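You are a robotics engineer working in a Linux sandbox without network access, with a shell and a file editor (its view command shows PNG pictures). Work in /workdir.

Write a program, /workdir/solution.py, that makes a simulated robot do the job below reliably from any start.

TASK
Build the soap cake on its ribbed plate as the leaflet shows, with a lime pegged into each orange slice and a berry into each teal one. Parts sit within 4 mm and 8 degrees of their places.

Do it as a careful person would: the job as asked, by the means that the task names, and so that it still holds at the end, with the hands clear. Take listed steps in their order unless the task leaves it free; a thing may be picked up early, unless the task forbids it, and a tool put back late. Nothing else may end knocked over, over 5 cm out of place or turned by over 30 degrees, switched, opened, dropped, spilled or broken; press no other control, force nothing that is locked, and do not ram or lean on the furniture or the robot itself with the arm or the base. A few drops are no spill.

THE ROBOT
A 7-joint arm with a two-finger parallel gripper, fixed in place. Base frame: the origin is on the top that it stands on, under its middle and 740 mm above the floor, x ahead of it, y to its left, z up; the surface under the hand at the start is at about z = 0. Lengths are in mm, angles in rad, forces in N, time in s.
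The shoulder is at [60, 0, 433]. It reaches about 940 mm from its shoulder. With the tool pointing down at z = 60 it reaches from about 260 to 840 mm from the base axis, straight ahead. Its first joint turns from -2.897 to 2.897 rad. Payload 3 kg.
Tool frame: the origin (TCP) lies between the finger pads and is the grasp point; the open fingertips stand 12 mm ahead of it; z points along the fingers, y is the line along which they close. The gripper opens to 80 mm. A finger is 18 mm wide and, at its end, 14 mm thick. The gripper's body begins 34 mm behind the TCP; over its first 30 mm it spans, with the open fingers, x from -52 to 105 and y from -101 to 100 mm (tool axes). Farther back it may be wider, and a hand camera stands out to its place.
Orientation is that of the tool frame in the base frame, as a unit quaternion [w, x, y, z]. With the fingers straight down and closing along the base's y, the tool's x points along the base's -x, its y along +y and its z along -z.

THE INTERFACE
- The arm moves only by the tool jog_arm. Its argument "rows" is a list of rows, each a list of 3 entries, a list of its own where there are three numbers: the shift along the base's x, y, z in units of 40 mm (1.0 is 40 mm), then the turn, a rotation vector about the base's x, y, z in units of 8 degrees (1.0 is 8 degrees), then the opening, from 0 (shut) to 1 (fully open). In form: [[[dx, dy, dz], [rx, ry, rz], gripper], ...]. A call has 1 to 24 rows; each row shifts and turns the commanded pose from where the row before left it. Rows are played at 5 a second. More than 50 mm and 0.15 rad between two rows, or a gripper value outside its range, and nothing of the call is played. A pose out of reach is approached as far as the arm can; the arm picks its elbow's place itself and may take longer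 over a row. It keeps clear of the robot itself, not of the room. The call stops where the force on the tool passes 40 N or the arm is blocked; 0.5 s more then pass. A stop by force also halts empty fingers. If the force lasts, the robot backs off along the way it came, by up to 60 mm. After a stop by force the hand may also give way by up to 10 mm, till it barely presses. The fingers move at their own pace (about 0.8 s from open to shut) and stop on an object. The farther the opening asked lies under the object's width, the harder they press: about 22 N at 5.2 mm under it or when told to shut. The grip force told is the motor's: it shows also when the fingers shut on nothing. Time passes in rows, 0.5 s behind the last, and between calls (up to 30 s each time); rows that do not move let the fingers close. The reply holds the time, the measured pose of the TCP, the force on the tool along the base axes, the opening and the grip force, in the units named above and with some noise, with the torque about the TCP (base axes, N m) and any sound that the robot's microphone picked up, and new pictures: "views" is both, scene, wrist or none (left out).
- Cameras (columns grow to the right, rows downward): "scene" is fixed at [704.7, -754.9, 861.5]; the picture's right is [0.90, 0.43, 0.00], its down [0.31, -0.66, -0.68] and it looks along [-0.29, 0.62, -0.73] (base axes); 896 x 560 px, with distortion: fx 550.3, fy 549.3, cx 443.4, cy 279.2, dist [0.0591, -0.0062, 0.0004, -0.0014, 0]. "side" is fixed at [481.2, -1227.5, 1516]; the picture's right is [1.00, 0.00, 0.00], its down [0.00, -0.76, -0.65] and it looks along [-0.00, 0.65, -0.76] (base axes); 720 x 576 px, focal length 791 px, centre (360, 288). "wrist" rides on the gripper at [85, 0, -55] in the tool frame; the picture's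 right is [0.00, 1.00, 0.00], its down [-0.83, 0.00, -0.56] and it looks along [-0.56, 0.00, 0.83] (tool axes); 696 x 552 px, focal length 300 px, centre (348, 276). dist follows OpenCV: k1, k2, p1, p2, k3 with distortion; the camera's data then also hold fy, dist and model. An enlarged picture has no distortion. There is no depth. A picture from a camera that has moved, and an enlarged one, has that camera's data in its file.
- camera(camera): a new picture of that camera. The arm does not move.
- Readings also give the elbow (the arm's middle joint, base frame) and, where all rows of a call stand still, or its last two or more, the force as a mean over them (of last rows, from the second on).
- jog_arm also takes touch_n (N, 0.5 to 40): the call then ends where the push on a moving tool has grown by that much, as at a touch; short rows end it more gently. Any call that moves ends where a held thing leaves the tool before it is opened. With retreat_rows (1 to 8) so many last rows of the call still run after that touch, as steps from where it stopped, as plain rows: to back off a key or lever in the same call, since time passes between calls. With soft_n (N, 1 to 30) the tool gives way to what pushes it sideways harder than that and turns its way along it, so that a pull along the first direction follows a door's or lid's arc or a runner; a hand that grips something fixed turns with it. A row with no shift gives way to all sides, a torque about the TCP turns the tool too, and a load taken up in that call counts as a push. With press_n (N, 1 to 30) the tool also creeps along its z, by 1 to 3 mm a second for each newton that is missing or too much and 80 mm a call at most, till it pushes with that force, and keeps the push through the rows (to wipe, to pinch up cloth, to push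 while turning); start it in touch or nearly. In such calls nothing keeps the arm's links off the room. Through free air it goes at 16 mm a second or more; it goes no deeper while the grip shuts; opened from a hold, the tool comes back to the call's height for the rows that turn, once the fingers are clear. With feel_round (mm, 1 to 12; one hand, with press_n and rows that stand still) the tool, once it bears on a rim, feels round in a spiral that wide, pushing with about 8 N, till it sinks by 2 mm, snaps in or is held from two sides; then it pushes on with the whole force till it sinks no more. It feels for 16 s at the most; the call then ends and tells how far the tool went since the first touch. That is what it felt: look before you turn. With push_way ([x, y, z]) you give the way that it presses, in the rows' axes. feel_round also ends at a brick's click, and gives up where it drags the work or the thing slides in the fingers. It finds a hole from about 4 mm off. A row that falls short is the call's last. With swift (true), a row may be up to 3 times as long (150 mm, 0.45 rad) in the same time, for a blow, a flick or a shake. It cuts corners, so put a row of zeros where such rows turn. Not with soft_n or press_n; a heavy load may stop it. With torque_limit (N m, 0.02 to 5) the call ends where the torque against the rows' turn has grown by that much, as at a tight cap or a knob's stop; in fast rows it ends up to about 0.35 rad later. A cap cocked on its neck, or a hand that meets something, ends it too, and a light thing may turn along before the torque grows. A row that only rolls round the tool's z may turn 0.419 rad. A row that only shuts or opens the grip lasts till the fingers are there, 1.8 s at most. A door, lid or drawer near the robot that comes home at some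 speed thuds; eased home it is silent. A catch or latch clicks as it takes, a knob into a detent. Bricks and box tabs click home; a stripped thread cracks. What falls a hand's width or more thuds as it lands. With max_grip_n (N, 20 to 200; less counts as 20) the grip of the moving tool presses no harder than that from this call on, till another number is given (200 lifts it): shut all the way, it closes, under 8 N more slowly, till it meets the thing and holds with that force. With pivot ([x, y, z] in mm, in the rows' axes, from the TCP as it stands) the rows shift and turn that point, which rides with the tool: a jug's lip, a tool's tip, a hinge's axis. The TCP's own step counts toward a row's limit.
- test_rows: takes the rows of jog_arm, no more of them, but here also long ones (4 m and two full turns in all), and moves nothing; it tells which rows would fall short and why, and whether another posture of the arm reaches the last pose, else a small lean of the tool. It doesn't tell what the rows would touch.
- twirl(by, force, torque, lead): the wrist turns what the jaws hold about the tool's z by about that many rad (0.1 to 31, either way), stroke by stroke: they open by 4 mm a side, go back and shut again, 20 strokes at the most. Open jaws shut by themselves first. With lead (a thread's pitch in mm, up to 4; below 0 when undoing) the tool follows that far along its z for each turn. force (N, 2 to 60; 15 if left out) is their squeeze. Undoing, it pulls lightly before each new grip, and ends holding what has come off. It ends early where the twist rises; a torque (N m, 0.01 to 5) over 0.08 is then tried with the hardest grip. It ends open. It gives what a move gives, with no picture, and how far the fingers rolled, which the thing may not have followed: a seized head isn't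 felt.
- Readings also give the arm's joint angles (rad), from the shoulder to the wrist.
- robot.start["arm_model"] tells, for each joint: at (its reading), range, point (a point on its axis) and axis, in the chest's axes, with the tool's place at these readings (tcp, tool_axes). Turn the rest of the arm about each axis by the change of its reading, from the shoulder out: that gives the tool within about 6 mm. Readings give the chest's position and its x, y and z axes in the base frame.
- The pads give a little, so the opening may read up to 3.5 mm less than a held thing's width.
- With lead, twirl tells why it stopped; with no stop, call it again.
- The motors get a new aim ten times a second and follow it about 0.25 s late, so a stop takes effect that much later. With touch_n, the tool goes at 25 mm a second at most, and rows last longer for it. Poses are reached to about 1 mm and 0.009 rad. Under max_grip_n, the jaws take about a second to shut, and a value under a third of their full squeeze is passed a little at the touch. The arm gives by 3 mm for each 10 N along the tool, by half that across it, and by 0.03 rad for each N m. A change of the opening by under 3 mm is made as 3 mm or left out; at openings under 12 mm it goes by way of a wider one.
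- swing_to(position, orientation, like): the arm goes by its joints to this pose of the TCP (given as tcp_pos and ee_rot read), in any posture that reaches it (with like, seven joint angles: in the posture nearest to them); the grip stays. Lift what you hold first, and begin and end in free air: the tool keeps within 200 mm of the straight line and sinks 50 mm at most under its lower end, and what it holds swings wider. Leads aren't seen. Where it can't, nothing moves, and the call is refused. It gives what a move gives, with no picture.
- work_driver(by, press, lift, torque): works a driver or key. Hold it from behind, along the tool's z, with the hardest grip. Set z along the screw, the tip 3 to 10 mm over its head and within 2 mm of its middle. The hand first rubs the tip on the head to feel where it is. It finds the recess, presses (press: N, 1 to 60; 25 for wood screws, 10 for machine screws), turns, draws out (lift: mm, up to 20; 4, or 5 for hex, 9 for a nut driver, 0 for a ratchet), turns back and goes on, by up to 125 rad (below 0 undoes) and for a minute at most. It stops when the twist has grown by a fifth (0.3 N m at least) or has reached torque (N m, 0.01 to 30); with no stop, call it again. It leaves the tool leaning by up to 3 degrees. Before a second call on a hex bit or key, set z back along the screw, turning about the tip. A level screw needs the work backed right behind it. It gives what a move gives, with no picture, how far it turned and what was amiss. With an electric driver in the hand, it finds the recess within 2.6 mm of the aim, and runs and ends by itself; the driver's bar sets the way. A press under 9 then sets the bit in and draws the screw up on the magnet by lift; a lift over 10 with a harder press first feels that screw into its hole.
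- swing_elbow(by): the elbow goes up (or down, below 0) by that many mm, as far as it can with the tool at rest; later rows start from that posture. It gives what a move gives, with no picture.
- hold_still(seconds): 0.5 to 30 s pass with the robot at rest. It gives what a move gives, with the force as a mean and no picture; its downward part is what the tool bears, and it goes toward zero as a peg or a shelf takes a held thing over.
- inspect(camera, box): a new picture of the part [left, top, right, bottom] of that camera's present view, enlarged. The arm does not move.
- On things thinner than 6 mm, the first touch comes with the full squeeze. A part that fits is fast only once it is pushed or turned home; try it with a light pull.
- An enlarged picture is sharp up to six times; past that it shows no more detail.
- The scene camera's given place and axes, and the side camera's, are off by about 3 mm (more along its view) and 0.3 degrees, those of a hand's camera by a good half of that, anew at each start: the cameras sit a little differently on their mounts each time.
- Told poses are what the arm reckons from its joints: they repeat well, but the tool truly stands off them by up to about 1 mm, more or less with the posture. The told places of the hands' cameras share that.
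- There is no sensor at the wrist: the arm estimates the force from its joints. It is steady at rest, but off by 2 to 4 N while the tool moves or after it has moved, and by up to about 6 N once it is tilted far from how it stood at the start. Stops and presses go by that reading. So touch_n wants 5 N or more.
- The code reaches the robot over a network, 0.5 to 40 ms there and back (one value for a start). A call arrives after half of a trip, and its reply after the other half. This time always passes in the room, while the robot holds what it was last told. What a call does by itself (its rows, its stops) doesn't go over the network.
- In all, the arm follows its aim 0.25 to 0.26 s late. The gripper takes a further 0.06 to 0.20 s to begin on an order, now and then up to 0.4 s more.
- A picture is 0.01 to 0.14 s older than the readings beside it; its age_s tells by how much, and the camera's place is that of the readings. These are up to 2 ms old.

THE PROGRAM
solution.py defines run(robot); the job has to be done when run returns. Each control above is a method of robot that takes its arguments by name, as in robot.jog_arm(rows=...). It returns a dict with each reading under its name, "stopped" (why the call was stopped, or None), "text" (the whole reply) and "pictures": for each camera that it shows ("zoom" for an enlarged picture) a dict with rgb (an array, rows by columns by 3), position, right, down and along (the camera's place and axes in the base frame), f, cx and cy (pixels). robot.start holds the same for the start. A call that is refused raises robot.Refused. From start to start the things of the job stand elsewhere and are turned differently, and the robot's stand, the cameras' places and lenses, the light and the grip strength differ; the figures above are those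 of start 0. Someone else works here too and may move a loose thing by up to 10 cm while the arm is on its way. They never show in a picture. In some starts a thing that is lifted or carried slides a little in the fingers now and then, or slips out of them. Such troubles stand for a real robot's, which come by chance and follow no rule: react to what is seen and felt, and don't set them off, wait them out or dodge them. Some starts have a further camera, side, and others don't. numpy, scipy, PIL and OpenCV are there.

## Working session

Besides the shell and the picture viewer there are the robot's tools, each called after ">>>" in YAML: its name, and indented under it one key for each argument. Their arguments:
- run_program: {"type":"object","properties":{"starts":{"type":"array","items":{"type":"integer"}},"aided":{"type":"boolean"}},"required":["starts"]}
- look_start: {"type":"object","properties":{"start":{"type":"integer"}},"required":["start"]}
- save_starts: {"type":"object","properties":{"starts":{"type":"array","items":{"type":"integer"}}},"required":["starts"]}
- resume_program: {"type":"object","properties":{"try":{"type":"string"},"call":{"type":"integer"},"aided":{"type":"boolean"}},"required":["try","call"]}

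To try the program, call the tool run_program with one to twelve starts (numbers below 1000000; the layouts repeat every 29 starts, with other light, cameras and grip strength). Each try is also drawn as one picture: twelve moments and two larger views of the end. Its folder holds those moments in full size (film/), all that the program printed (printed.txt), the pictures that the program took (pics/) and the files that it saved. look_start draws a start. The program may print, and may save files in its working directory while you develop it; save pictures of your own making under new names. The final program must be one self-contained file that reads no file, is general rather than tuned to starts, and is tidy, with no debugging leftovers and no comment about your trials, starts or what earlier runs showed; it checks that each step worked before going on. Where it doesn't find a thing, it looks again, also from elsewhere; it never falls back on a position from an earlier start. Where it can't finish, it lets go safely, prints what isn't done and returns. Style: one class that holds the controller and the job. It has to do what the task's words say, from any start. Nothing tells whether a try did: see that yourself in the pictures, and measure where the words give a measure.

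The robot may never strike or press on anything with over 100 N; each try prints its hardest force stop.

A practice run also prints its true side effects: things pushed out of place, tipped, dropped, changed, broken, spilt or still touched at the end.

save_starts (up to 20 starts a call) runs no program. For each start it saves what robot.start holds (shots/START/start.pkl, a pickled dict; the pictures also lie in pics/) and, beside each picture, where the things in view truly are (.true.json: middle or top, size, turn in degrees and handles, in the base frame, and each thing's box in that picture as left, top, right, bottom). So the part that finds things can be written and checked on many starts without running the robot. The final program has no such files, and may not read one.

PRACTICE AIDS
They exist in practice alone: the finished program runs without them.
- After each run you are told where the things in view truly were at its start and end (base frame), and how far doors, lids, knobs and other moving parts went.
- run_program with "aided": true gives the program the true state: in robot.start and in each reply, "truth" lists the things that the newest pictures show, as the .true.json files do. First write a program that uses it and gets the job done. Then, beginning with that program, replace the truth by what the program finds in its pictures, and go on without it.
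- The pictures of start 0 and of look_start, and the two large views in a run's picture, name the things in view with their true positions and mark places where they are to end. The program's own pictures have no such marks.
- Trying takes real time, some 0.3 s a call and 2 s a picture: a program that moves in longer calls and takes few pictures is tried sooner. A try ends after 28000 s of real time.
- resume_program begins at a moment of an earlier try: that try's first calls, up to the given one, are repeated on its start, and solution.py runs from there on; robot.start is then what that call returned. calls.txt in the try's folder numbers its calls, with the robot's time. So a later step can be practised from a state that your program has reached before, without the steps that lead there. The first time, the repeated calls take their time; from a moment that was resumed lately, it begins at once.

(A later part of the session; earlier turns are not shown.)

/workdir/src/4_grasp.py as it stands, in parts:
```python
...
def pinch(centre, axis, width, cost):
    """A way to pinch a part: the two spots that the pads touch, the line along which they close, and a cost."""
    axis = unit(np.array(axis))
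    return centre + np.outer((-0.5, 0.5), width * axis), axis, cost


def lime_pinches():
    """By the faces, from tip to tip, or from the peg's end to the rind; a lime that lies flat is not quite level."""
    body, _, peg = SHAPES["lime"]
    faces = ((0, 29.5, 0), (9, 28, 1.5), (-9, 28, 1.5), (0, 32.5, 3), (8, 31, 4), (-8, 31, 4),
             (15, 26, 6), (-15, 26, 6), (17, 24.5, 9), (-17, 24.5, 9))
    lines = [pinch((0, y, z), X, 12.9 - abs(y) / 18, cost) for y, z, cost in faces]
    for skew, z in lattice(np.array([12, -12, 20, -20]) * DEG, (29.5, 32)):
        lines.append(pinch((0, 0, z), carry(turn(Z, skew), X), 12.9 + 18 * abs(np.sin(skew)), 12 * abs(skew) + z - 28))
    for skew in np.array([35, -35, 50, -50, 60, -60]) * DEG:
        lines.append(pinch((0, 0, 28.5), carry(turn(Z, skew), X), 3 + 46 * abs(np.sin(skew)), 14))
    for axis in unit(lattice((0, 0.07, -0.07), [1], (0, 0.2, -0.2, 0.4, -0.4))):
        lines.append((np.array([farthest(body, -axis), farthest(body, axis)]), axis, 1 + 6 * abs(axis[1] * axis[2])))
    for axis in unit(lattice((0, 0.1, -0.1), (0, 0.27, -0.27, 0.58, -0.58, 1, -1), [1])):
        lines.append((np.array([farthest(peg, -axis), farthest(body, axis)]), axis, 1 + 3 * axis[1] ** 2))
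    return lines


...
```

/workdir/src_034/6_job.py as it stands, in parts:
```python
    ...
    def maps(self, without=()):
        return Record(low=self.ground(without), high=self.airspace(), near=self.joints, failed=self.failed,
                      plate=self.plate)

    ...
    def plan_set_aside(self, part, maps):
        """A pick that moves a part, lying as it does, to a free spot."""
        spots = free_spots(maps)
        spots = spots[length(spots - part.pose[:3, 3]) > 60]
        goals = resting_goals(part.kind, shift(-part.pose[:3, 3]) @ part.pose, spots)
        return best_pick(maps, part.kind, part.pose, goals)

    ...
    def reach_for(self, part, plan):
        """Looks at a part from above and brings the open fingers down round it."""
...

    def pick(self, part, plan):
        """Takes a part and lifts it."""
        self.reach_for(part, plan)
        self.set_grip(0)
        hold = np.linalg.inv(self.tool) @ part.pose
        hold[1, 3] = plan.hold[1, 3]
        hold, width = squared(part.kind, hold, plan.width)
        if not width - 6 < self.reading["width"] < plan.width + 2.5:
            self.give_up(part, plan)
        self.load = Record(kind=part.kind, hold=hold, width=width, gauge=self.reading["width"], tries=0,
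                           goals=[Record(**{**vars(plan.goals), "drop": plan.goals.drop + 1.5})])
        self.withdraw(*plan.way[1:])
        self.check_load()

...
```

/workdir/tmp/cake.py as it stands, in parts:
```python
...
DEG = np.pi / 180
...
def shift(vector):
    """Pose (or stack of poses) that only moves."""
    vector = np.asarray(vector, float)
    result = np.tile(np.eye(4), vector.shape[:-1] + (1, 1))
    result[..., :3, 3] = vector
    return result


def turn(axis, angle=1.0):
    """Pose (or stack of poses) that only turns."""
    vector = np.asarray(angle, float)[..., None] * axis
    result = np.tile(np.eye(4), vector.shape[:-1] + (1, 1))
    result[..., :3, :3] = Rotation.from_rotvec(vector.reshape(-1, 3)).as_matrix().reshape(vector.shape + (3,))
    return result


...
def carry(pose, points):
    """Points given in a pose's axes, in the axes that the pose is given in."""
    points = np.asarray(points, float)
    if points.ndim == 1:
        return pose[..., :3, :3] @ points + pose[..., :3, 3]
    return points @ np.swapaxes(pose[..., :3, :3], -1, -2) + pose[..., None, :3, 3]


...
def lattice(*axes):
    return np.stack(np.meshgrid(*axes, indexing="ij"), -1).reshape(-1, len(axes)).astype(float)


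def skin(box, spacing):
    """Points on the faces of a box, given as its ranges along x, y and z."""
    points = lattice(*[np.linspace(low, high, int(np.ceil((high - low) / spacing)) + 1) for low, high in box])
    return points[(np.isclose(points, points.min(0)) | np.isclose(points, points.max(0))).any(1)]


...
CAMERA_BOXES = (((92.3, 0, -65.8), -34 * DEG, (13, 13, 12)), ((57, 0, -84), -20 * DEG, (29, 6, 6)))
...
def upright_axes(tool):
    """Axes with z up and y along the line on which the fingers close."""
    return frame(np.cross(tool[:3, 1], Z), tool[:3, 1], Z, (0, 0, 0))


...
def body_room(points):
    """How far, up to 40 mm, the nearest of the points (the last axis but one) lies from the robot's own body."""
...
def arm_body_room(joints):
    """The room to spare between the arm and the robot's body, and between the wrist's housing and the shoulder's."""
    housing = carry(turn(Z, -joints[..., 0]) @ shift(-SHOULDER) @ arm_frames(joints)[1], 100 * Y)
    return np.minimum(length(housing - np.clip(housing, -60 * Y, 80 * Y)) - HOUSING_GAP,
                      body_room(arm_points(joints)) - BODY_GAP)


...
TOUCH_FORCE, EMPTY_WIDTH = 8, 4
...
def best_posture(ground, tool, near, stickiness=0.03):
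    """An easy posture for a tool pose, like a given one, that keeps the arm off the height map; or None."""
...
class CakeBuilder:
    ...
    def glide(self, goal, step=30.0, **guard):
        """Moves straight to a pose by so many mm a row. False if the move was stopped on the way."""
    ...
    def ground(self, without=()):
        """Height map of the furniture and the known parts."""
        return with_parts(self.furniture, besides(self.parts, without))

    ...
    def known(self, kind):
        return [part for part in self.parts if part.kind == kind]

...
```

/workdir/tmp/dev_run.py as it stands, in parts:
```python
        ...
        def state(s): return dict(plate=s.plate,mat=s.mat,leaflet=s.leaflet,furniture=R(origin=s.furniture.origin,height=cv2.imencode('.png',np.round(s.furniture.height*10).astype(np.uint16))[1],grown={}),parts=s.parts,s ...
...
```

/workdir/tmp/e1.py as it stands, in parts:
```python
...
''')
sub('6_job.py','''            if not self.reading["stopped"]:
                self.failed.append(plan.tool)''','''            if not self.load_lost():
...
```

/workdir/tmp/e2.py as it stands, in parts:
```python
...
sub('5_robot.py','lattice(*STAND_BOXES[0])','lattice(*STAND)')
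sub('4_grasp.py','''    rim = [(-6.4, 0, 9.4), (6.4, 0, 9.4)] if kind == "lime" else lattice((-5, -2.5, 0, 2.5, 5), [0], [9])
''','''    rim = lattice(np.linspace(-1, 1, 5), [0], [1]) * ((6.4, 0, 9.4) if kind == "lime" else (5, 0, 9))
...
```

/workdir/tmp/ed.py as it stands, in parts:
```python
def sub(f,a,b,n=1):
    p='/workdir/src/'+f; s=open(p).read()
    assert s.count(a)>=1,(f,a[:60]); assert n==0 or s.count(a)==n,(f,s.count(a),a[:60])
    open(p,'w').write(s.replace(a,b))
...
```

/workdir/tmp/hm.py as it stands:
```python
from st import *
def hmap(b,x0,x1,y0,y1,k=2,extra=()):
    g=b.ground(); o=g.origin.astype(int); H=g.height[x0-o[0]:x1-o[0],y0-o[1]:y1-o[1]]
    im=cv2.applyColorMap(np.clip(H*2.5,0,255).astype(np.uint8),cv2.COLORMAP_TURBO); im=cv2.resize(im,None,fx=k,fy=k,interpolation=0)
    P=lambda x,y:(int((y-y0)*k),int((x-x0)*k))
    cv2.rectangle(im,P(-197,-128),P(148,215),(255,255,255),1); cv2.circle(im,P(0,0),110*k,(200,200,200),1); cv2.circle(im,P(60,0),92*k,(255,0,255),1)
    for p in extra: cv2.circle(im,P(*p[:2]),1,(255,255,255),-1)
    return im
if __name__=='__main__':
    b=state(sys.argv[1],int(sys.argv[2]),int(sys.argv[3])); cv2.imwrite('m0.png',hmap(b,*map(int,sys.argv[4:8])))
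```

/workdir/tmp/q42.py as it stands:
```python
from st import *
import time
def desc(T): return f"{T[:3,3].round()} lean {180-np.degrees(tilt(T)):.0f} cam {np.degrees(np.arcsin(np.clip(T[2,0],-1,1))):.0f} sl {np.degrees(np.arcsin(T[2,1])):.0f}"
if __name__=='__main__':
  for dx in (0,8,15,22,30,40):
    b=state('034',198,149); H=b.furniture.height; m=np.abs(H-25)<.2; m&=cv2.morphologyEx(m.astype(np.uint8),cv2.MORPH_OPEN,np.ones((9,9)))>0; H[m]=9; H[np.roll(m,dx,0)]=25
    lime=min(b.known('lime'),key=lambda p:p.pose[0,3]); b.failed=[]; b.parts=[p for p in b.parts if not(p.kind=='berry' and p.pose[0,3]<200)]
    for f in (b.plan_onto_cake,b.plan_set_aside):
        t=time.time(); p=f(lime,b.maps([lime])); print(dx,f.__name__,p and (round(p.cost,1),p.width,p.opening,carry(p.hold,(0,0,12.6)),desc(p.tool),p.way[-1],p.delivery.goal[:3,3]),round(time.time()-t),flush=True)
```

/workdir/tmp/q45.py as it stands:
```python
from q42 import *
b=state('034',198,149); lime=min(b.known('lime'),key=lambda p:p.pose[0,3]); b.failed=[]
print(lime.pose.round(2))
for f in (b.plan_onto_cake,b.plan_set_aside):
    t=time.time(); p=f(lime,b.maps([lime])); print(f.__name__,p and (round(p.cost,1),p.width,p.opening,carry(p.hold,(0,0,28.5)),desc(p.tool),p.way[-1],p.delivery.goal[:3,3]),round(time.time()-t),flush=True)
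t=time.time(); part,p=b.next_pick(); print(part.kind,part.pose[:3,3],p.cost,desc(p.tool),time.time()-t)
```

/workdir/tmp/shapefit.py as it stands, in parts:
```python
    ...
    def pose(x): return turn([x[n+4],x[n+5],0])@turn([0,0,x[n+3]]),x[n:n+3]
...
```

>>> run_program:
  starts: [24,53,82,111,198]

```text
start 24: the program ran to its end; ended at 184 s after 194 calls; force stops 0; side effects: none; picture: runs/035_start24/film.png
truly, at the start (base frame, mm): lemongrass soap slice middle [205.0, 355.0, 29.0], turned 180.0 degrees; pegged soap lime middle [166.0, -6.0, 25.0], turned 15.0 degrees; mint soap slice middle [175.0, 437.0, 29.0], turned 2.0 degrees; soap berry middle [177.0, -97.0, 26.0], turned 36.0 degrees; lemongrass soap slice middle [468.0, 531.0, 29.0], turned 2.0 degrees; pegged soap lime middle [257.0, -144.0, 25.0], turned -158.0 degrees; mint soap slice middle [172.0, 592.0, 29.0], turned -35.0 degrees; soap berry middle [442.0, 287.0, 26.0], turned 174.0 degrees; lemongrass soap slice middle [312.0, 488.0, 29.0], turned -6.0 degrees; pegged soap lime middle [391.0, 65.0, 25.0], turned 73.0 degrees; mint soap slice middle [432.0, 402.0, 29.0], turned -72.0 degrees; soap berry middle [456.0, -46.0, 26.0], turned -88.0 degrees; lemongrass soap slice middle [285.0, 347.0, 29.0], turned 57.0 degrees; pegged soap lime middle [423.0, 222.0, 25.0], turned -179.0 degrees; mint soap slice middle [316.0, 631.0, 24.0], turned -7.0 degrees; soap berry middle [443.0, -2.0, 26.0], turned 151.0 degrees
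truly, at the end (base frame, mm): lemongrass soap slice middle [206.0, 355.0, 29.0], turned -180.0 degrees; pegged soap lime middle [358.0, -165.0, 16.0], turned 28.0 degrees; mint soap slice middle [175.0, 437.0, 29.0], turned 2.0 degrees; soap berry middle [177.0, -97.0, 26.0], turned 36.0 degrees; lemongrass soap slice middle [468.0, 531.0, 29.0], turned 2.0 degrees; pegged soap lime middle [257.0, -144.0, 25.0], turned -158.0 degrees; mint soap slice middle [172.0, 592.0, 29.0], turned -35.0 degrees; soap berry middle [442.0, 287.0, 26.0], turned 174.0 degrees; lemongrass soap slice middle [312.0, 488.0, 29.0], turned -6.0 degrees; pegged soap lime middle [391.0, 65.0, 25.0], turned 73.0 degrees; mint soap slice middle [432.0, 402.0, 29.0], turned -72.0 degrees; soap berry middle [456.0, -46.0, 26.0], turned -88.0 degrees; lemongrass soap slice middle [285.0, 347.0, 29.0], turned 57.0 degrees; pegged soap lime middle [423.0, 222.0, 25.0], turned -179.0 degrees; mint soap slice middle [316.0, 631.0, 24.0], turned -7.0 degrees; soap berry middle [443.0, -2.0, 26.0], turned 151.0 degrees
396MB 164s 2 setbacks; CUT

start 53: the program ran to its end; ended at 202 s after 205 calls; force stops 0; side effects: none; picture: runs/035_start53/film.png
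truly, at the start (base frame, mm): lemongrass soap slice middle [205.0, 355.0, 29.0], turned -180.0 degrees; pegged soap lime middle [166.0, -6.0, 25.0], turned 15.0 degrees; mint soap slice middle [174.0, 437.0, 29.0], turned 2.0 degrees; soap berry middle [177.0, -97.0, 26.0], turned 36.0 degrees; lemongrass soap slice middle [467.0, 531.0, 29.0], turned 2.0 degrees; pegged soap lime middle [257.0, -144.0, 25.0], turned -158.0 degrees; mint soap slice middle [172.0, 592.0, 29.0], turned -35.0 degrees; soap berry middle [442.0, 287.0, 26.0], turned 174.0 degrees; lemongrass soap slice middle [311.0, 488.0, 29.0], turned -6.0 degrees; pegged soap lime middle [391.0, 65.0, 25.0], turned 73.0 degrees; mint soap slice middle [432.0, 403.0, 29.0], turned -72.0 degrees; soap berry middle [456.0, -46.0, 26.0], turned -88.0 degrees; lemongrass soap slice middle [285.0, 347.0, 29.0], turned 57.0 degrees; pegged soap lime middle [423.0, 222.0, 25.0], turned -179.0 degrees; mint soap slice middle [316.0, 632.0, 24.0], turned -7.0 degrees; soap berry middle [443.0, -2.0, 26.0], turned 151.0 degrees
truly, at the end (base frame, mm): lemongrass soap slice middle [205.0, 355.0, 29.0], turned -180.0 degrees; pegged soap lime middle [125.0, -34.0, 7.0], turned -110.0 degrees; mint soap slice middle [174.0, 437.0, 29.0], turned 2.0 degrees; soap berry middle [177.0, -97.0, 26.0], turned 36.0 degrees; lemongrass soap slice middle [467.0, 531.0, 29.0], turned 2.0 degrees; pegged soap lime middle [257.0, -144.0, 25.0], turned -158.0 degrees; mint soap slice middle [172.0, 592.0, 29.0], turned -35.0 degrees; soap berry middle [442.0, 287.0, 26.0], turned 174.0 degrees; lemongrass soap slice middle [311.0, 488.0, 29.0], turned -6.0 degrees; pegged soap lime middle [391.0, 65.0, 25.0], turned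 73.0 degrees; mint soap slice middle [432.0, 403.0, 29.0], turned -72.0 degrees; soap berry middle [456.0, -46.0, 26.0], turned -88.0 degrees; lemongrass soap slice middle [285.0, 347.0, 29.0], turned 57.0 degrees; pegged soap lime middle [423.0, 222.0, 25.0], turned -179.0 degrees; mint soap slice middle [316.0, 632.0, 24.0], turned -7.0 degrees; soap berry middle [443.0, -2.0, 26.0], turned 151.0 degrees
362MB 175s 7 setbacks; CUT

start 82: the program ran to its end; ended at 186 s after 194 calls; force stops 0; side effects: none; picture: runs/035_start82/film.png
truly, at the start (base frame, mm): lemongrass soap slice middle [205.0, 355.0, 29.0], turned 180.0 degrees; pegged soap lime middle [166.0, -6.0, 25.0], turned 15.0 degrees; mint soap slice middle [175.0, 437.0, 29.0], turned 2.0 degrees; soap berry middle [177.0, -97.0, 26.0], turned 36.0 degrees; lemongrass soap slice middle [468.0, 531.0, 29.0], turned 2.0 degrees; pegged soap lime middle [257.0, -144.0, 25.0], turned -158.0 degrees; mint soap slice middle [172.0, 592.0, 29.0], turned -35.0 degrees; soap berry middle [442.0, 287.0, 26.0], turned 174.0 degrees; lemongrass soap slice middle [312.0, 488.0, 29.0], turned -6.0 degrees; pegged soap lime middle [391.0, 65.0, 25.0], turned 73.0 degrees; mint soap slice middle [432.0, 402.0, 29.0], turned -72.0 degrees; soap berry middle [456.0, -46.0, 26.0], turned -88.0 degrees; lemongrass soap slice middle [285.0, 347.0, 29.0], turned 57.0 degrees; pegged soap lime middle [423.0, 222.0, 25.0], turned -179.0 degrees; mint soap slice middle [316.0, 631.0, 24.0], turned -7.0 degrees; soap berry middle [443.0, -2.0, 26.0], turned 151.0 degrees
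truly, at the end (base frame, mm): lemongrass soap slice middle [205.0, 355.0, 29.0], turned 180.0 degrees; pegged soap lime middle [113.0, -65.0, 7.0], turned -71.0 degrees; mint soap slice middle [175.0, 437.0, 29.0], turned 1.0 degrees; soap berry middle [177.0, -97.0, 26.0], turned 35.0 degrees; lemongrass soap slice middle [468.0, 531.0, 29.0], turned 2.0 degrees; pegged soap lime middle [257.0, -144.0, 25.0], turned -158.0 degrees; mint soap slice middle [172.0, 592.0, 29.0], turned -35.0 degrees; soap berry middle [442.0, 287.0, 26.0], turned 174.0 degrees; lemongrass soap slice middle [312.0, 488.0, 29.0], turned -6.0 degrees; pegged soap lime middle [391.0, 65.0, 25.0], turned 73.0 degrees; mint soap slice middle [432.0, 402.0, 29.0], turned -72.0 degrees; soap berry middle [456.0, -46.0, 26.0], turned -88.0 degrees; lemongrass soap slice middle [285.0, 347.0, 29.0], turned 57.0 degrees; pegged soap lime middle [423.0, 222.0, 25.0], turned -179.0 degrees; mint soap slice middle [316.0, 631.0, 24.0], turned -7.0 degrees; soap berry middle [443.0, -2.0, 26.0], turned 150.0 degrees
355MB 160s 4 setbacks; CUT

start 111: the program ran to its end; ended at 206 s after 208 calls; force stops 0; side effects: sc topper0 is still touched; picture: runs/035_start111/film.png
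truly, at the start (base frame, mm): lemongrass soap slice middle [205.0, 355.0, 29.0], turned -180.0 degrees; pegged soap lime middle [166.0, -6.0, 25.0], turned 15.0 degrees; mint soap slice middle [174.0, 437.0, 29.0], turned 2.0 degrees; soap berry middle [177.0, -97.0, 26.0], turned 36.0 degrees; lemongrass soap slice middle [467.0, 531.0, 29.0], turned 2.0 degrees; pegged soap lime middle [257.0, -144.0, 25.0], turned -158.0 degrees; mint soap slice middle [172.0, 592.0, 29.0], turned -35.0 degrees; soap berry middle [442.0, 287.0, 26.0], turned 174.0 degrees; lemongrass soap slice middle [311.0, 488.0, 29.0], turned -6.0 degrees; pegged soap lime middle [391.0, 65.0, 25.0], turned 73.0 degrees; mint soap slice middle [432.0, 403.0, 29.0], turned -72.0 degrees; soap berry middle [456.0, -46.0, 26.0], turned -88.0 degrees; lemongrass soap slice middle [285.0, 347.0, 29.0], turned 57.0 degrees; pegged soap lime middle [423.0, 222.0, 25.0], turned -179.0 degrees; mint soap slice middle [316.0, 632.0, 24.0], turned -7.0 degrees; soap berry middle [443.0, -2.0, 26.0], turned 151.0 degrees
truly, at the end (base frame, mm): lemongrass soap slice middle [205.0, 355.0, 29.0], turned -180.0 degrees; pegged soap lime middle [119.0, -1.0, 17.0], turned 157.0 degrees; mint soap slice middle [174.0, 437.0, 29.0], turned 2.0 degrees; soap berry middle [177.0, -97.0, 26.0], turned 36.0 degrees; lemongrass soap slice middle [467.0, 531.0, 29.0], turned 2.0 degrees; pegged soap lime middle [257.0, -144.0, 25.0], turned -158.0 degrees; mint soap slice middle [172.0, 592.0, 29.0], turned -35.0 degrees; soap berry middle [442.0, 287.0, 26.0], turned 174.0 degrees; lemongrass soap slice middle [311.0, 488.0, 29.0], turned -6.0 degrees; pegged soap lime middle [391.0, 65.0, 25.0], turned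 73.0 degrees; mint soap slice middle [432.0, 403.0, 29.0], turned -72.0 degrees; soap berry middle [456.0, -46.0, 26.0], turned -88.0 degrees; lemongrass soap slice middle [285.0, 347.0, 29.0], turned 57.0 degrees; pegged soap lime middle [423.0, 222.0, 25.0], turned -179.0 degrees; mint soap slice middle [316.0, 632.0, 24.0], turned -7.0 degrees; soap berry middle [443.0, -2.0, 26.0], turned 151.0 degrees
362MB 171s 5 setbacks; CUT

start 198: the program ran to its end; ended at 157 s after 158 calls; force stops 0; side effects: none; picture: runs/035_start198/film.png
truly, at the start (base frame, mm): lemongrass soap slice middle [205.0, 355.0, 29.0], turned -180.0 degrees; pegged soap lime middle [166.0, -6.0, 25.0], turned 15.0 degrees; mint soap slice middle [174.0, 437.0, 29.0], turned 2.0 degrees; soap berry middle [177.0, -97.0, 26.0], turned 36.0 degrees; lemongrass soap slice middle [467.0, 531.0, 29.0], turned 2.0 degrees; pegged soap lime middle [257.0, -144.0, 25.0], turned -158.0 degrees; mint soap slice middle [172.0, 592.0, 29.0], turned -35.0 degrees; soap berry middle [442.0, 287.0, 26.0], turned 174.0 degrees; lemongrass soap slice middle [311.0, 488.0, 29.0], turned -6.0 degrees; pegged soap lime middle [391.0, 65.0, 25.0], turned 73.0 degrees; mint soap slice middle [432.0, 403.0, 29.0], turned -72.0 degrees; soap berry middle [456.0, -46.0, 26.0], turned -88.0 degrees; lemongrass soap slice middle [285.0, 347.0, 29.0], turned 57.0 degrees; pegged soap lime middle [423.0, 222.0, 25.0], turned -179.0 degrees; mint soap slice middle [316.0, 632.0, 24.0], turned -7.0 degrees; soap berry middle [443.0, -2.0, 26.0], turned 151.0 degrees
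truly, at the end (base frame, mm): lemongrass soap slice middle [205.0, 355.0, 29.0], turned -180.0 degrees; pegged soap lime middle [140.0, -9.0, 10.0], turned 172.0 degrees; mint soap slice middle [174.0, 437.0, 29.0], turned 2.0 degrees; soap berry middle [177.0, -97.0, 26.0], turned 36.0 degrees; lemongrass soap slice middle [467.0, 531.0, 29.0], turned 2.0 degrees; pegged soap lime middle [257.0, -144.0, 25.0], turned -158.0 degrees; mint soap slice middle [172.0, 592.0, 29.0], turned -35.0 degrees; soap berry middle [442.0, 287.0, 26.0], turned 174.0 degrees; lemongrass soap slice middle [311.0, 488.0, 29.0], turned -6.0 degrees; pegged soap lime middle [391.0, 65.0, 25.0], turned 73.0 degrees; mint soap slice middle [432.0, 403.0, 29.0], turned -72.0 degrees; soap berry middle [456.0, -46.0, 26.0], turned -88.0 degrees; lemongrass soap slice middle [285.0, 347.0, 29.0], turned 57.0 degrees; pegged soap lime middle [423.0, 222.0, 25.0], turned -179.0 degrees; mint soap slice middle [316.0, 632.0, 24.0], turned -7.0 degrees; soap berry middle [443.0, -2.0, 26.0], turned 151.0 degrees
358MB 143s 3 setbacks; CUT
```

```bash
cd /workdir; for s in 24 53 82 111 198; do echo == $s; grep -A9 "PICK" runs/035_start$s/log.txt | cut -c1-200 | head -24; done
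```

```text
== 24
   105 PICK lime [166.4  -6.3  25.7] t0 h-165 cost 18.1 w43/69 [173.  -8.  43.] lean 53 cam 53 sl 0 way [ 74. -20.] -> [ 348. -185.    9.] t0 l53 3s #19 call 147
   126   fit reach_for lime #20 d [ 0.1  0.4 -0. ] r [ 0.  0. -0.] sup 1.01
   126   test_rows would fall short: row 3 (row 3: the arm would meet the robot's body; short by 12.0 mm and 0.0 rad; no clear posture reaches the last pose from here; it does with the tool turned by 
   126 ### Setback: the arm cannot go straight down here.
   126 PICK lime [166.5  -5.8  25.7] t0 h-165 cost 20.4 w43/51 [177.  -9.  42.] lean 35 cam -35 sl 0 way [ 97. -26.] -> [228. 520.   9.] t0 l35 2s #21 call 154
   136   fit reach_for lime #22 d [ 0.6 -0.4  0.1] r [0.  0.1 0. ] sup 1.00
   146   descend  to 0.0 short -0.1 err [-0.5 -0.4] 0.2deg F [2.5 0.9 1. ] 
   147   closed 9.8 20.7
   152   fit check_load lime #23 d [-3.5 -3.5  1.7] r [13.4 -6.7 -7.9] sup 0.68
   160   fit check_load lime #24 d [-0.3 -0.1  0.4] r [0.1 0.2 0.3] sup 0.65
   166   descend [ 336. -189.   43.] lean 32 cam -27 sl 16 to -0.7 short 1.1 err [-0.9 -0.3] 0.4deg F [-5.   1.5  9.7] 
   184   rec lime [ 357.6 -164.8   16.7] t93 h-147 sup 1.05 n3 #25
   184 CUT #26 18
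   184 ### The cake is complete.
== 53
   106 PICK lime [166.8  -6.5  25.2] t0 h15 cost 18.3 w43/69 [173.  -8.  42.] lean 53 cam 53 sl 0 way [ 69. -19.] -> [438. 116.   9.] t0 l53 4s #19 call 146
   124   fit reach_for lime #20 d [0.5 0.9 0. ] r [0.  0.  0.1] sup 1.01
   124   test_rows would fall short: row 3 (row 3: the arm would meet the robot's body; short by 11.0 mm and 0.0 rad; no clear posture reaches the last pose from here; it does with the tool turned by 
   124 ### Setback: the arm cannot go straight down here.
   124 PICK lime [167.2  -5.6  25.2] t0 h15 cost 21.6 w43/53 [176.  -8.  39.] lean 50 cam 50 sl -0 way [ 44. -12.] -> [438. 116.   9.] t0 l50 2s #21 call 152
   129   fit reach_for lime #22 d [-0.2 -0.1  0. ] r [0.  0.  0.1] sup 1.00
   129   test_rows would fall short: row 3 (row 3: the arm would meet the robot's body; short by 21.0 mm and 0.0 rad; no clear posture reaches the last pose from here; it does with the tool turned by 
   129 ### Setback: the arm cannot go straight down here.
   129 PICK lime [167.   -5.7  25.2] t0 h15 cost 23.9 w43/57 [172.  -7.  44.] lean 55 cam 55 sl -0 way [ 67. -18.] -> [438. 116.   9.] t0 l55 2s #23 call 157
   134   fit reach_for lime #24 d [ 0.2 -0.1  0. ] r [ 0.   0.  -0.1] sup 1.02
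   134   test_rows would fall short: row 3 (row 3: the arm would meet the robot's body; short by 6.0 mm and 0.0 rad; no clear posture reaches the last pose from here; it does with the tool turned by [
   134 ### Setback: the arm cannot go straight down here.
   153   rec lime [167.2  -6.6  25.8] t0 h15 sup 1.06 n3 #26
   153 ### Setback: no grasp.
   153 PICK lime [167.2  -6.6  25.8] t0 h15 cost 18.0 w43/69 [172.  -8.  42.] lean 52 cam 52 sl 0 way [ 69. -19.] -> [438. 116.   9.] t0 l53 2s #27 call 173
   163   fit reach_for lime #28 d [0.2 0.8 0. ] r [-0.   0.   0.1] sup 1.01
   163   test_rows would fall short: row 3 (row 3: the arm would meet the robot's body; short by 14.0 mm and 0.0 rad; no clear posture reaches the last pose from here; it does with the tool turned by 
   163 ### Setback: the arm cannot go straight down here.
   163 PICK lime [167.5  -5.8  25.8] t0 h15 cost 18.6 w43/69 [175.  -8.  44.] lean 35 cam -35 sl 0 way [ 65. -17.] -> [353. 401.   9.] t0 l35 2s #29 call 179
   174   fit reach_for lime #30 d [ 0.3 -1.   0. ] r [-0.   0.  -0.1] sup 1.02
   182   descend  to 0.0 short 0.4 err [-0.3 -0.4] 0.3deg F [ 1.4 -1.3  3. ] 
   185   closed 0.0 3.8
   189 SEARCH [168.  -7.  10.] {'lime': 1}
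   202 ### Setback: the fingers missed the lime part.
== 82
   126 PICK lime [166.3  -6.6  26.6] t0 h16 cost 17.8 w43/69 [171.  -8.  43.] lean 52 cam 52 sl 0 way [ 73. -19.] -> [ 348. -185.    9.] t0 l53 3s #19 call 154
   140   fit reach_for lime #20 d [0.5 0.1 0. ] r [ 0.   0.1 -0. ] sup 1.02
   140   test_rows would fall short: row 3 (row 3: the arm would meet the robot's body; short by 12.0 mm and 0.0 rad; no clear posture reaches the last pose from here; it does with the tool turned by 
   140 ### Setback: the arm cannot go straight down here.
   140 PICK lime [166.8  -6.5  26.6] t0 h16 cost 18.6 w43/69 [175.  -9.  45.] lean 35 cam -35 sl 0 way [ 68. -18.] -> [228. 520.   9.] t0 l35 2s #21 call 159
   151   fit reach_for lime #22 d [ 0.7 -0.  -0. ] r [-0.  0. -0.] sup 0.99
   159   descend  to 0.0 short 0.1 err [0.7 0.2] 0.3deg F [1.4 3.  0.3] 
   161   closed 0.0 18.5
   166 SEARCH [168.  -7.  10.] {'lime': 1}
   186   rec lime [114.1 -66.4   8.5] t92 h-56 sup 0.85 n3 #23
   186 ### Setback: the fingers missed the lime part.
   186 ### Setback: no grasp.
   186 CUT #25 18
   186 ### The cake is complete.
== 111
   140 PICK lime [166.8  -6.2  25.3] t0 h-165 cost 17.9 w43/69 [171.  -7.  41.] lean 53 cam 53 sl 0 way [ 70. -19.] -> [ 348. -185.    9.] t0 l53 2s #19 call 167
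   158   fit reach_for lime #20 d [-0.2  0.   0. ] r [0. 0. 0.] sup 1.03
   158   test_rows would fall short: row 3 (row 3: the arm would meet the robot's body; short by 16.0 mm and 0.0 rad; no clear posture reaches the last pose from here; it does with the tool turned by 
   158 ### Setback: the arm cannot go straight down here.
   158 PICK lime [166.6  -6.2  25.3] t0 h-165 cost 21.7 w43/69 [173.  -8.  43.] lean 53 cam 53 sl -0 way [ 74. -20.] -> [ 348. -185.    9.] t0 l53 2s #21 call 173
   163   fit reach_for lime #22 d [-0.   0.2  0. ] r [ 0.  0. -0.] sup 1.02
   163   test_rows would fall short: row 3 (row 3: the arm would meet the robot's body; short by 12.0 mm and 0.0 rad; no clear posture reaches the last pose from here; it does with the tool turned by 
   163 ### Setback: the arm cannot go straight down here.
   163 PICK lime [166.6  -6.   25.3] t0 h-165 cost 24.4 w43/51 [178.  -9.  39.] lean 50 cam 50 sl 0 way [ 49. -13.] -> [ 348. -185.    9.] t0 l50 2s #23 call 178
   168   fit reach_for lime #24 d [ 0.3 -0.4  0. ] r [0.  0.  0.1] sup 1.01
   168   test_rows would fall short: row 3 (row 3: the arm would meet the robot's body; short by 14.0 mm and 0.0 rad; no clear posture reaches the last pose from here; it does with the tool turned by 
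   168 ### Setback: the arm cannot go straight down here.
   168 PICK lime [166.8  -6.4  25.4] t0 h-165 cost 18.6 w43/69 [175.  -8.  44.] lean 35 cam -35 sl -0 way [ 69. -18.] -> [353. 400.   9.] t0 l35 2s #25 call 183
   179   fit reach_for lime #26 d [ 0.7 -0.1  0.1] r [-0.   0.  -0.3] sup 1.03
   188   descend  to 0.0 short -0.5 err [-0.3  0.8] 0.2deg F [-0.7  1.4  0.6] 
   190   closed 0.0 28.8
   195 SEARCH [168.  -6.   9.] {'lime': 1}
   206 ### Setback: the fingers missed the lime part.
   206 CUT #27 18
   206 ### The cake is complete.
== 198
   102 PICK lime [166.4  -6.1  25.8] t0 h15 cost 17.8 w43/69 [171.  -7.  42.] lean 52 cam 52 sl 0 way [ 74. -19.] -> [ 348. -185.    9.] t0 l53 4s #19 call 124
   116   fit reach_for lime #20 d [ 0.7 -0.   0. ] r [0.  0.1 0. ] sup 1.02
   116   test_rows would fall short: row 3 (row 3: the arm would meet the robot's body; short by 15.0 mm and 0.0 rad; no clear posture reaches the last pose from here; it does with the tool turned by 
   116 ### Setback: the arm cannot go straight down here.
   116 PICK lime [167.1  -6.1  25.9] t0 h15 cost 18.6 w43/69 [175.  -8.  44.] lean 35 cam -35 sl 0 way [ 67. -17.] -> [228. 520.   9.] t0 l35 4s #21 call 129
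   127   fit reach_for lime #22 d [-0.2 -0.   0.1] r [ 0.   0.  -0.4] sup 1.01
   136   descend  to 0.0 short 0.4 err [-0.5  0.6] 0.3deg F [0.2 1.4 1.7] 
   137   closed 0.0 17.0
   142 SEARCH [167.  -6.  10.] {'lime': 1}
   157 ### Setback: the fingers missed the lime part.
   157 CUT #23 18
   157 ### The cake is complete.
```

```bash
cd /workdir; grep -h "test_rows" runs/035_start{24,53}/log.txt | cut -c150-330; cd tmp; python hm.py 034 198 149 100 480 -220 160; ls -la m0.png
```

```text
st pose from here; it does with the tool turned by [-0.052, 0.209, 0.14] rad about the base axes)
st pose from here; it does with the tool turned by [-0.052, 0.209, 0.14] rad about the base axes)
st pose from here; it does with the tool turned by [-0.07, 0.209, 0.14] rad about the base axes)
t pose from here; it does with the tool turned by [-0.052, 0.209, 0.157] rad about the base axes)
st pose from here; it does with the tool turned by [-0.052, 0.209, 0.14] rad about the base axes)
-rw-r--r-- 1 agent agent 29857 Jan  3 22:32 m0.png
```

View /workdir/tmp/m0.png

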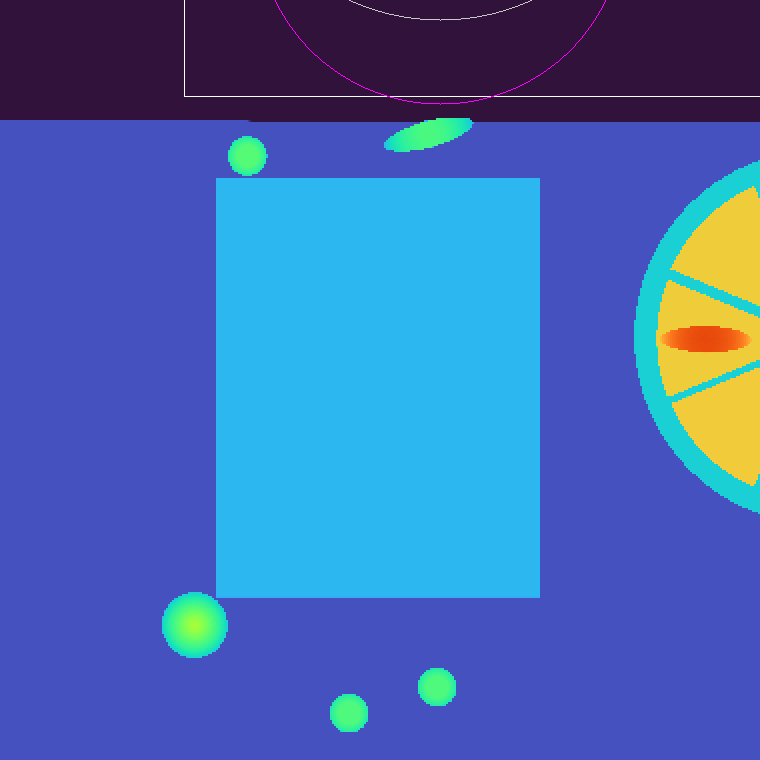

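```bash
cd /workdir; cat src/3_plan.py; grep -h "test_rows" -B3 runs/035_start24/calls.txt | cut -c1-330 | head; cat tmp/st.py
```

```text
def blank_ground(centre, level):
    """A flat height map, a cell to the mm."""
    return Record(origin=np.round(centre[:2]) - 750, height=np.full((1500, 1500), level, np.float32), grown={})


def with_parts(ground, parts):
    """A copy of a height map with these parts on it."""
    ground = Record(origin=ground.origin, height=ground.height.copy(), grown={})
    for part in parts:
        for piece in SHAPES[part.kind]:
            paint(ground, carry(part.pose, piece))
    return ground


def slab(size, top):
    return lattice((-size[0] / 2, size[0] / 2), (-size[1] / 2, size[1] / 2), (0, top))


def leaflet_pieces(views):
    """The leaflet's plane (positive in front), and pieces that wrap it and bar the wall behind it."""
    points = find_leaflet(views)
    if len(points) < 25:
        raise RuntimeError("the leaflet is not to be seen")
    centre = points.mean(0)
    normal = np.linalg.svd(points - centre, full_matrices=False)[2][2]
    normal = normal * np.sign(normal[2])
    across, front = unit(np.cross(Z, normal)), unit(normal * [1, 1, 0])
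    slope = normal[2] / (normal @ front)
    foot = frame(front, across, Z, centre * [1, 1, 0] + front * slope * centre[2])
    low, high = np.percentile((points - centre) @ across, (0.5, 99.5))
    offsets, contrast = np.arange(high - LEAFLET_HALF + 15, low + LEAFLET_HALF - 15), 0
    for view in views:
        for side in (1, -1):
            edge = lattice([0], offsets + side * LEAFLET_HALF, np.arange(20, 220, 5))
            edge[:, 0] = -slope * edge[:, 2]
            inner, outer = (project(view, carry(foot, edge + Y * side * step))[0] for step in (-4, 4))
            pixels = np.array([inner, outer])
            shown = (in_picture(view, pixels) * sample(uncovered(view), pixels)).min(0)
            contrast -= (np.clip(np.diff(sample(brightness(view), pixels), axis=0)[0], -0.2, 0.2) * shown)
    foot = foot @ shift(Y * offsets[contrast.reshape(len(offsets), -1).sum(1).argmax()] if len(offsets) else 0 * Y)
    back = -slope * LEAFLET_TOP
    sheet = [[x, y, z] for x, z in ((3, 0), (back + 3, LEAFLET_TOP), (back - 30, LEAFLET_TOP), (back - 30, 0))
             for y in (-LEAFLET_HALF - 6, LEAFLET_HALF + 6)]
    wall = lattice((back - 260, back - 48), (-900, 900), (0, 900))
    return np.r_[normal, -normal @ centre], [carry(foot, sheet), carry(foot, wall)]


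def in_sight(ground, place, eye):
    """Whether nothing but the thing at a place stands between it and an eye."""
    ray = place + np.arange(45, 250, 3)[:, None] * unit(eye - place)
    return min(headroom(ground, ray, 1), body_room(ray)) > 8


def worth_a_view(spot, eye, ground):
    way = unit(eye - spot.place)
    return (length(eye - spot.place) < 480 and way[2] > 0.5 and len(spot.views) < 4
            and in_sight(ground, spot.place, eye)
            and all(way @ unit(view.camera[:3, 3] - spot.place) < np.cos(14 * DEG) for view in spot.views))


def well_seen(spot):
    ways = np.array([unit(view.camera[:3, 3] - spot.place) for view in spot.views])
    return len(ways) > 2 and (ways @ ways.T).min() < np.cos(30 * DEG)


# ---------------------------------------------------------------- planning

GRIP_FORCE = 25
LEAFLET_HALF, LEAFLET_TOP = 210, 275
TRAVEL_FLOOR, TRAVEL_GAP, TRAVEL_MARGIN = 75.0, 14.0, 12
LONGEST_SWING = (1, 1, 1, 1, 1.3, 1.3, 2)
FINGER_GAP, HOVER, TABLE_DROP, PEG_DROP = 1.0, 48.0, 3.0, 9.0
# By how much a part may lean when it is let go: lying on the mat, and with its peg in a hole.
TABLE_GIVE, PEG_GIVE = 21 * DEG, 15 * DEG
# The cake keeps the hand from what lies this near to its middle.
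CAKE_SHADOW = 170
# The slants at which the hand may come down, each for the last stretch and for the way over it; plumb first.
SLANTS, LAST_STRETCH = ((0, 0), (0, 0.25), (0, 0.6), (0, 1.2), (0.85, 0.85)), 6
TOUCH_FORCE, EMPTY_WIDTH = 8, 4
MOST_IDLE_STEPS = 30
# Offsets at which a part is tried in its seat: slices and the core, then toppings.
NUDGES = ([(0, 0), (0.8, 1), (0.8, -1), (-1, 0), (2, 0), (-0.6, 1.8), (-0.6, -1.8), (1.6, 2.3), (1.6, -2.3), (0.5, 0)],
          [(0, 0), (2, 0), (-2, 0), (0, 2), (0, -2), (4, 0), (-4, 0)])


def cake_slots(plate):
    """The eighteen places of the cake; a topping's place is the hole of its base."""
    slots = [Record(kind=SLICES[index % 2], base=None,
                    pose=plate @ turn(Z, angle) @ shift([SLICE_RADIUS, 0, PLATE_FLOOR]))
             for index, angle in enumerate(steps(8))]
    slots.append(Record(kind="core", base=None, pose=plate @ shift(Z * PLATE_FLOOR)))
    topping = {"orange": "lime", "teal": "berry", "core": "cream"}
    return slots + [Record(kind=topping[base.kind], base=base,
                           pose=base.pose @ shift(HOLES[base.kind] - Z * PEG_LENGTH) @ turn(Z, np.pi / 2))
                    for base in slots]


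def best_posture(ground, tool, near, stickiness=0.03):
    """An easy posture for a tool pose, like a given one, that keeps the arm off the height map; or None."""
    options = postures(tool)
    order = np.argsort(awkwardness(options) + stickiness * ((options - near) ** 2).sum(1))
    if len(options):
        options = options[order[np.unique((np.linspace(0, 1, 30) ** 1.5 * (len(order) - 1)).astype(int))]]
        clear = (headroom(ground, arm_points(options), TRAVEL_MARGIN) > 8) & (arm_body_room(options) > 0)
        if clear.any():
            return options[clear.argmax()]
    return None


def way_is_clear(ground, way, points):
    """Whether swings through postures keep hand, load and arm over the height map; the ends may be a little tight."""
    joints = np.concatenate([np.linspace(a, b, int(np.abs(b - a).max() / 0.03) + 7) for a, b in zip(way, way[1:])])
    points, arm = carry(arm_frames(joints)[2], points), arm_points(joints)
    room = np.min([headroom(ground, points, TRAVEL_MARGIN), headroom(ground, arm, TRAVEL_MARGIN) + 10,
                   body_room(points) - BODY_GAP, arm_body_room(joints)], 0)
    return (room > np.minimum(np.clip(room[-1] - 2, -2, 4), room[0] - 2 + 0.5 * np.arange(len(room)))).all()


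def clear_way(ground, start, goal, points):
    """A list of postures that leads clear from one to another, straight or by way of others; or None."""
    def raised(joints, z):
        tool = arm_frames(joints)[2]
        lifted = best_posture(ground, shift(Z * max(z - tool[2, 3], 0)) @ tool, joints, 3.0)
        return joints if lifted is None else lifted

    def homed(joints):
        place = arm_frames(joints)[2][:3, 3] - SHOULDER
        return np.array([np.arctan2(place[1], place[0]), -0.2, 0, 2.4, 0, 0.94, joints[6]])

    def candidates():
        yield [goal]
        for z in (200, 300, 400):
            ends = [raised(start, z), raised(goal, z)]
            yield from ([ends[0], goal], [ends[1], goal], ends + [goal])
        yield [raised(start, 300), homed(start), homed(goal), raised(goal, 300), goal]
        chance = np.random.default_rng(0)
        for spread in np.linspace(0.1, 0.5, 200):
            shares = np.sort(chance.random((chance.integers(1, 3), 1)), 0)
            bends = start + shares * (goal - start) + chance.normal(0, spread, (len(shares), 7))
            yield [*np.clip(bends, LIMITS[:, 0] + 0.1, LIMITS[:, 1] - 0.1), goal]

    return next((way for way in candidates() if way_is_clear(ground, [start] + way, points)), None)


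137 124.8 s swing_to
138 125.8 s hold_still
139 125.8 s inspect
140 125.9 s test_rows
--
144 135.4 s swing_to
145 136.4 s hold_still
146 136.4 s inspect
147 136.4 s test_rows
--
"""load a saved state into an offline CakeBuilder"""
import sys,pickle,glob,numpy as np,cv2
sys.path.insert(0,'/workdir/tmp')
import cake
from cake import *
np.set_printoptions(precision=2,suppress=True,linewidth=200)
def state(run,s,n):
    d=pickle.load(open(glob.glob(f'/workdir/runs/{run}_start{s}/dbg/{n:03d}_*.pkl')[0],'rb'))
    b=CakeBuilder.__new__(CakeBuilder); j=d.pop('joints'); b.__dict__.update(d)
    b.furniture.height=(cv2.imdecode(b.furniture.height,-1)/10).astype(np.float32)
    T=arm_frames(j)[2]; x,y,z,w=Rotation.from_matrix(T[:3,:3]).as_quat()
    b.reading={'joint angles':j,'tcp_pos':T[:3,3],'ee_rot':[w,x,y,z],'width':80.0}; b.load=None
    return b
def item(run,s,n):
    d=pickle.load(open(glob.glob(f'/workdir/runs/{run}_start{s}/dbg/{n:03d}_*.pkl')[0],'rb'))
    for v in d['views']: v.image=cv2.imdecode(v.image,1)
    return Record(**d)
def draw(v,kind,poses,cols=((255,0,255),(0,255,0),(0,200,255)),w=520):
    im=v.image.copy()
    for p in outline(v,kind)[0].astype(int): im[p[1],p[0]]=(255,255,255)
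    for T,c in zip(poses,cols):
        for piece in SHAPES[kind]:
            px=project(v,carry(T,piece))[0]; cv2.polylines(im,[(cv2.convexHull(px.astype(np.float32))*16).astype(np.int32)],True,c,1,cv2.LINE_AA,4)
    return cv2.resize(im,(w,int(w*im.shape[0]/im.shape[1])),interpolation=cv2.INTER_AREA)
def sheet(ims,cols,name='/workdir/tmp/m0.png'):
    h=max(i.shape[0] for i in ims); w=max(i.shape[1] for i in ims); rows=(len(ims)+cols-1)//cols; S=np.zeros((rows*h,cols*w,3),np.uint8)
    for k,i in enumerate(ims): S[k//cols*h:k//cols*h+i.shape[0],k%cols*w:k%cols*w+i.shape[1]]=i
    cv2.imwrite(name,S[...,::-1])
def show(items,cols=3,w=460):
    ims=[]
    for run,s,n in items:
        d=item(run,s,n)
        for v in d.views:
            if hasattr(d,'kind'): im=draw(v,d.kind,[d.before,d.after],w=w)
            else:
                im=v.image.copy(); cv2.polylines(im,[project(v,d.place+ring(3.7,0,24))[0].astype(np.int32)],True,(255,0,255)); im=cv2.resize(im,(w,int(w*im.shape[0]/im.shape[1])))
            cv2.putText(im,f'{s}#{n}',(5,18),0,0.6,(255,255,0),2); ims.append(im)
    sheet(ims,cols)
if __name__=='__main__':
    run=sys.argv[1]; show([(run,*map(int,a.split('#'))) for a in sys.argv[2:]])
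```

```bash
cd /workdir/tmp; python - <<'E'
from ed import *
sub('4_grasp.py','''    for skew in np.array([35, -35, 50, -50, 60, -60]) * DEG:
        lines.append(pinch((0, 0, 28.5), carry(turn(Z, skew), X), 3 + 46 * abs(np.sin(skew)), 14))
''','''    for skew, z in lattice(np.array([58, -58, 61, -61, 64, -64]) * DEG, (24.5, 25.5, 26.5, 27.5)):
        lines.append(pinch((0, 0, z), carry(turn(Z, skew), X), 46 * abs(np.sin(skew)), z - 10))
''')
sub('6_job.py','''    def pick(self, part, plan):
        """Takes a part and lifts it."""
        self.reach_for(part, plan)
''','''    def square_up(self, lime):
        """Turns a lime that stands askew between the open fingers on its peg, by light strokes at its near tip."""
        start, axes = self.tool, upright_axes(self.tool)[:3, :2]
        tip = -23 * np.sign(lime.pose[:3, 1] @ start[:3, 2]) * lime.pose[:3, 1] @ axes
        touch = self.reading["width"] / 2 - abs(tip[1])
        for depth in touch + np.array([0, 4, 8]):
            for stroke in ((0, 3 - depth), (10, -4 - depth)):
                self.glide(shift(axes @ (np.sign(tip) * stroke)) @ start, 2, touch_n=TOUCH_FORCE)
        self.glide(start, 2, touch_n=TOUCH_FORCE)

    def pick(self, part, plan):
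        """Takes a part and lifts it."""
        self.reach_for(part, plan)
        if part.kind == "lime" and 0.3 < abs(plan.hold[1, 0]) < 0.8:
            self.square_up(part)
''')
E
sh build.sh; python q45.py; python - <<'E'
from q42 import *
b=state('034',198,149); lime=min(b.known('lime'),key=lambda p:p.pose[0,3]); b.failed=[]
for i in range(6):
    p=b.plan_set_aside(lime,b.maps([lime]))
    if not p: break
    j=best_posture(b.ground([lime]),p.tool,p.hover,3)
    cam=np.concatenate([carry(shift(c) @ turn(Y, pi), skin(np.outer(h, (-1, 1)), 13)) for c,pi,h in CAMERA_BOXES]); P=carry(p.tool,cam)
    print(round(p.cost,1),p.opening,desc(p.tool),carry(p.hold,(0,0,26)),np.degrees(np.arccos(abs(p.hold[1,0]))).round(),'cam room',body_room(P),P[P[:,0].argmin()],'arm',arm_body_room(j),j); b.failed.append(p.tool)
E
```

```text
[[ -0.96   0.26  -0.   166.62]
 [ -0.26  -0.96   0.    -6.2 ]
 [ -0.     0.     1.     9.36]
 [  0.     0.     0.     1.  ]]
plan_onto_cake (np.float64(19.7), np.float64(39.01021242311758), np.float64(65.01021242311758), array([-0.03, -0.  ,  6.96]), '[172.  -8.  42.] lean 52 cam 52 sl -0', array([ 73.43, -22.15,  90.24]), array([209.59, 190.25,  52.04])) 8
plan_set_aside (np.float64(19.1), np.float64(39.01021242311758), np.float64(65.01021242311758), array([-0.03, -0.  ,  6.96]), '[172.  -8.  42.] lean 52 cam 52 sl -0', array([ 73.43, -22.15,  90.24]), array([203. , 405. ,   8.9])) 3
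lime [166.62  -6.2    9.36] 19.71993717183348 [172.  -8.  42.] lean 52 cam 52 sl -0 7.652838706970215
19.1 65.01021242311758 [172.  -8.  42.] lean 52 cam 52 sl -0 [-2.01 -0.    8.49] 58.0 cam room 5.000964455095513 [148.87 -14.42 148.15] arm 35.6 [-0.5   0.69  0.17  2.78 -0.21  0.61  0.22]
21.9 49.344526129679 [176.  -8.  37.] lean 50 cam 50 sl -0 [ 4.35 -0.    8.44] 64.0 cam room 4.608176922889513 [148.99 -16.07 142.5 ] arm 35.6 [-0.49  0.7   0.18  2.78 -0.36  0.58  0.3 ]
22.5 55.344526129679 [174.  -8.  43.] lean 35 cam -35 sl 0 [-2.34  0.   10.63] 64.0 cam room 40.0 [245.39 -27.31  99.16] arm 4.916271120122564 [-0.31  0.61  0.03  2.96 -0.37  0.19 -2.84]
24.2 67.344526129679 [170.  -7.  45.] lean 52 cam 52 sl -0 [-5.21 -0.    8.49] 64.0 cam room 4.654826429580538 [147.92 -15.87 150.69] arm 35.6 [-0.49  0.69  0.19  2.78 -0.33  0.64  0.28]
26.1 54.232506528331726 [174.  -8.  43.] lean 35 cam -35 sl 0 [-2.34  0.   10.63] 61.0 cam room 40.0 [244.18 -31.41  99.16] arm 4.115039217859126 [-0.36  0.62  0.05  2.96 -0.37  0.19 -2.82]
29.4 47.01021242311758 [177.  -9.  38.] lean 50 cam 50 sl -0 [ 5.25  0.   10.36] 58.0 cam room 5.481740723267237 [150.02 -14.77 143.05] arm 35.6 [-0.57  0.7   0.2   2.78 -0.32  0.58  0.3 ]
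```

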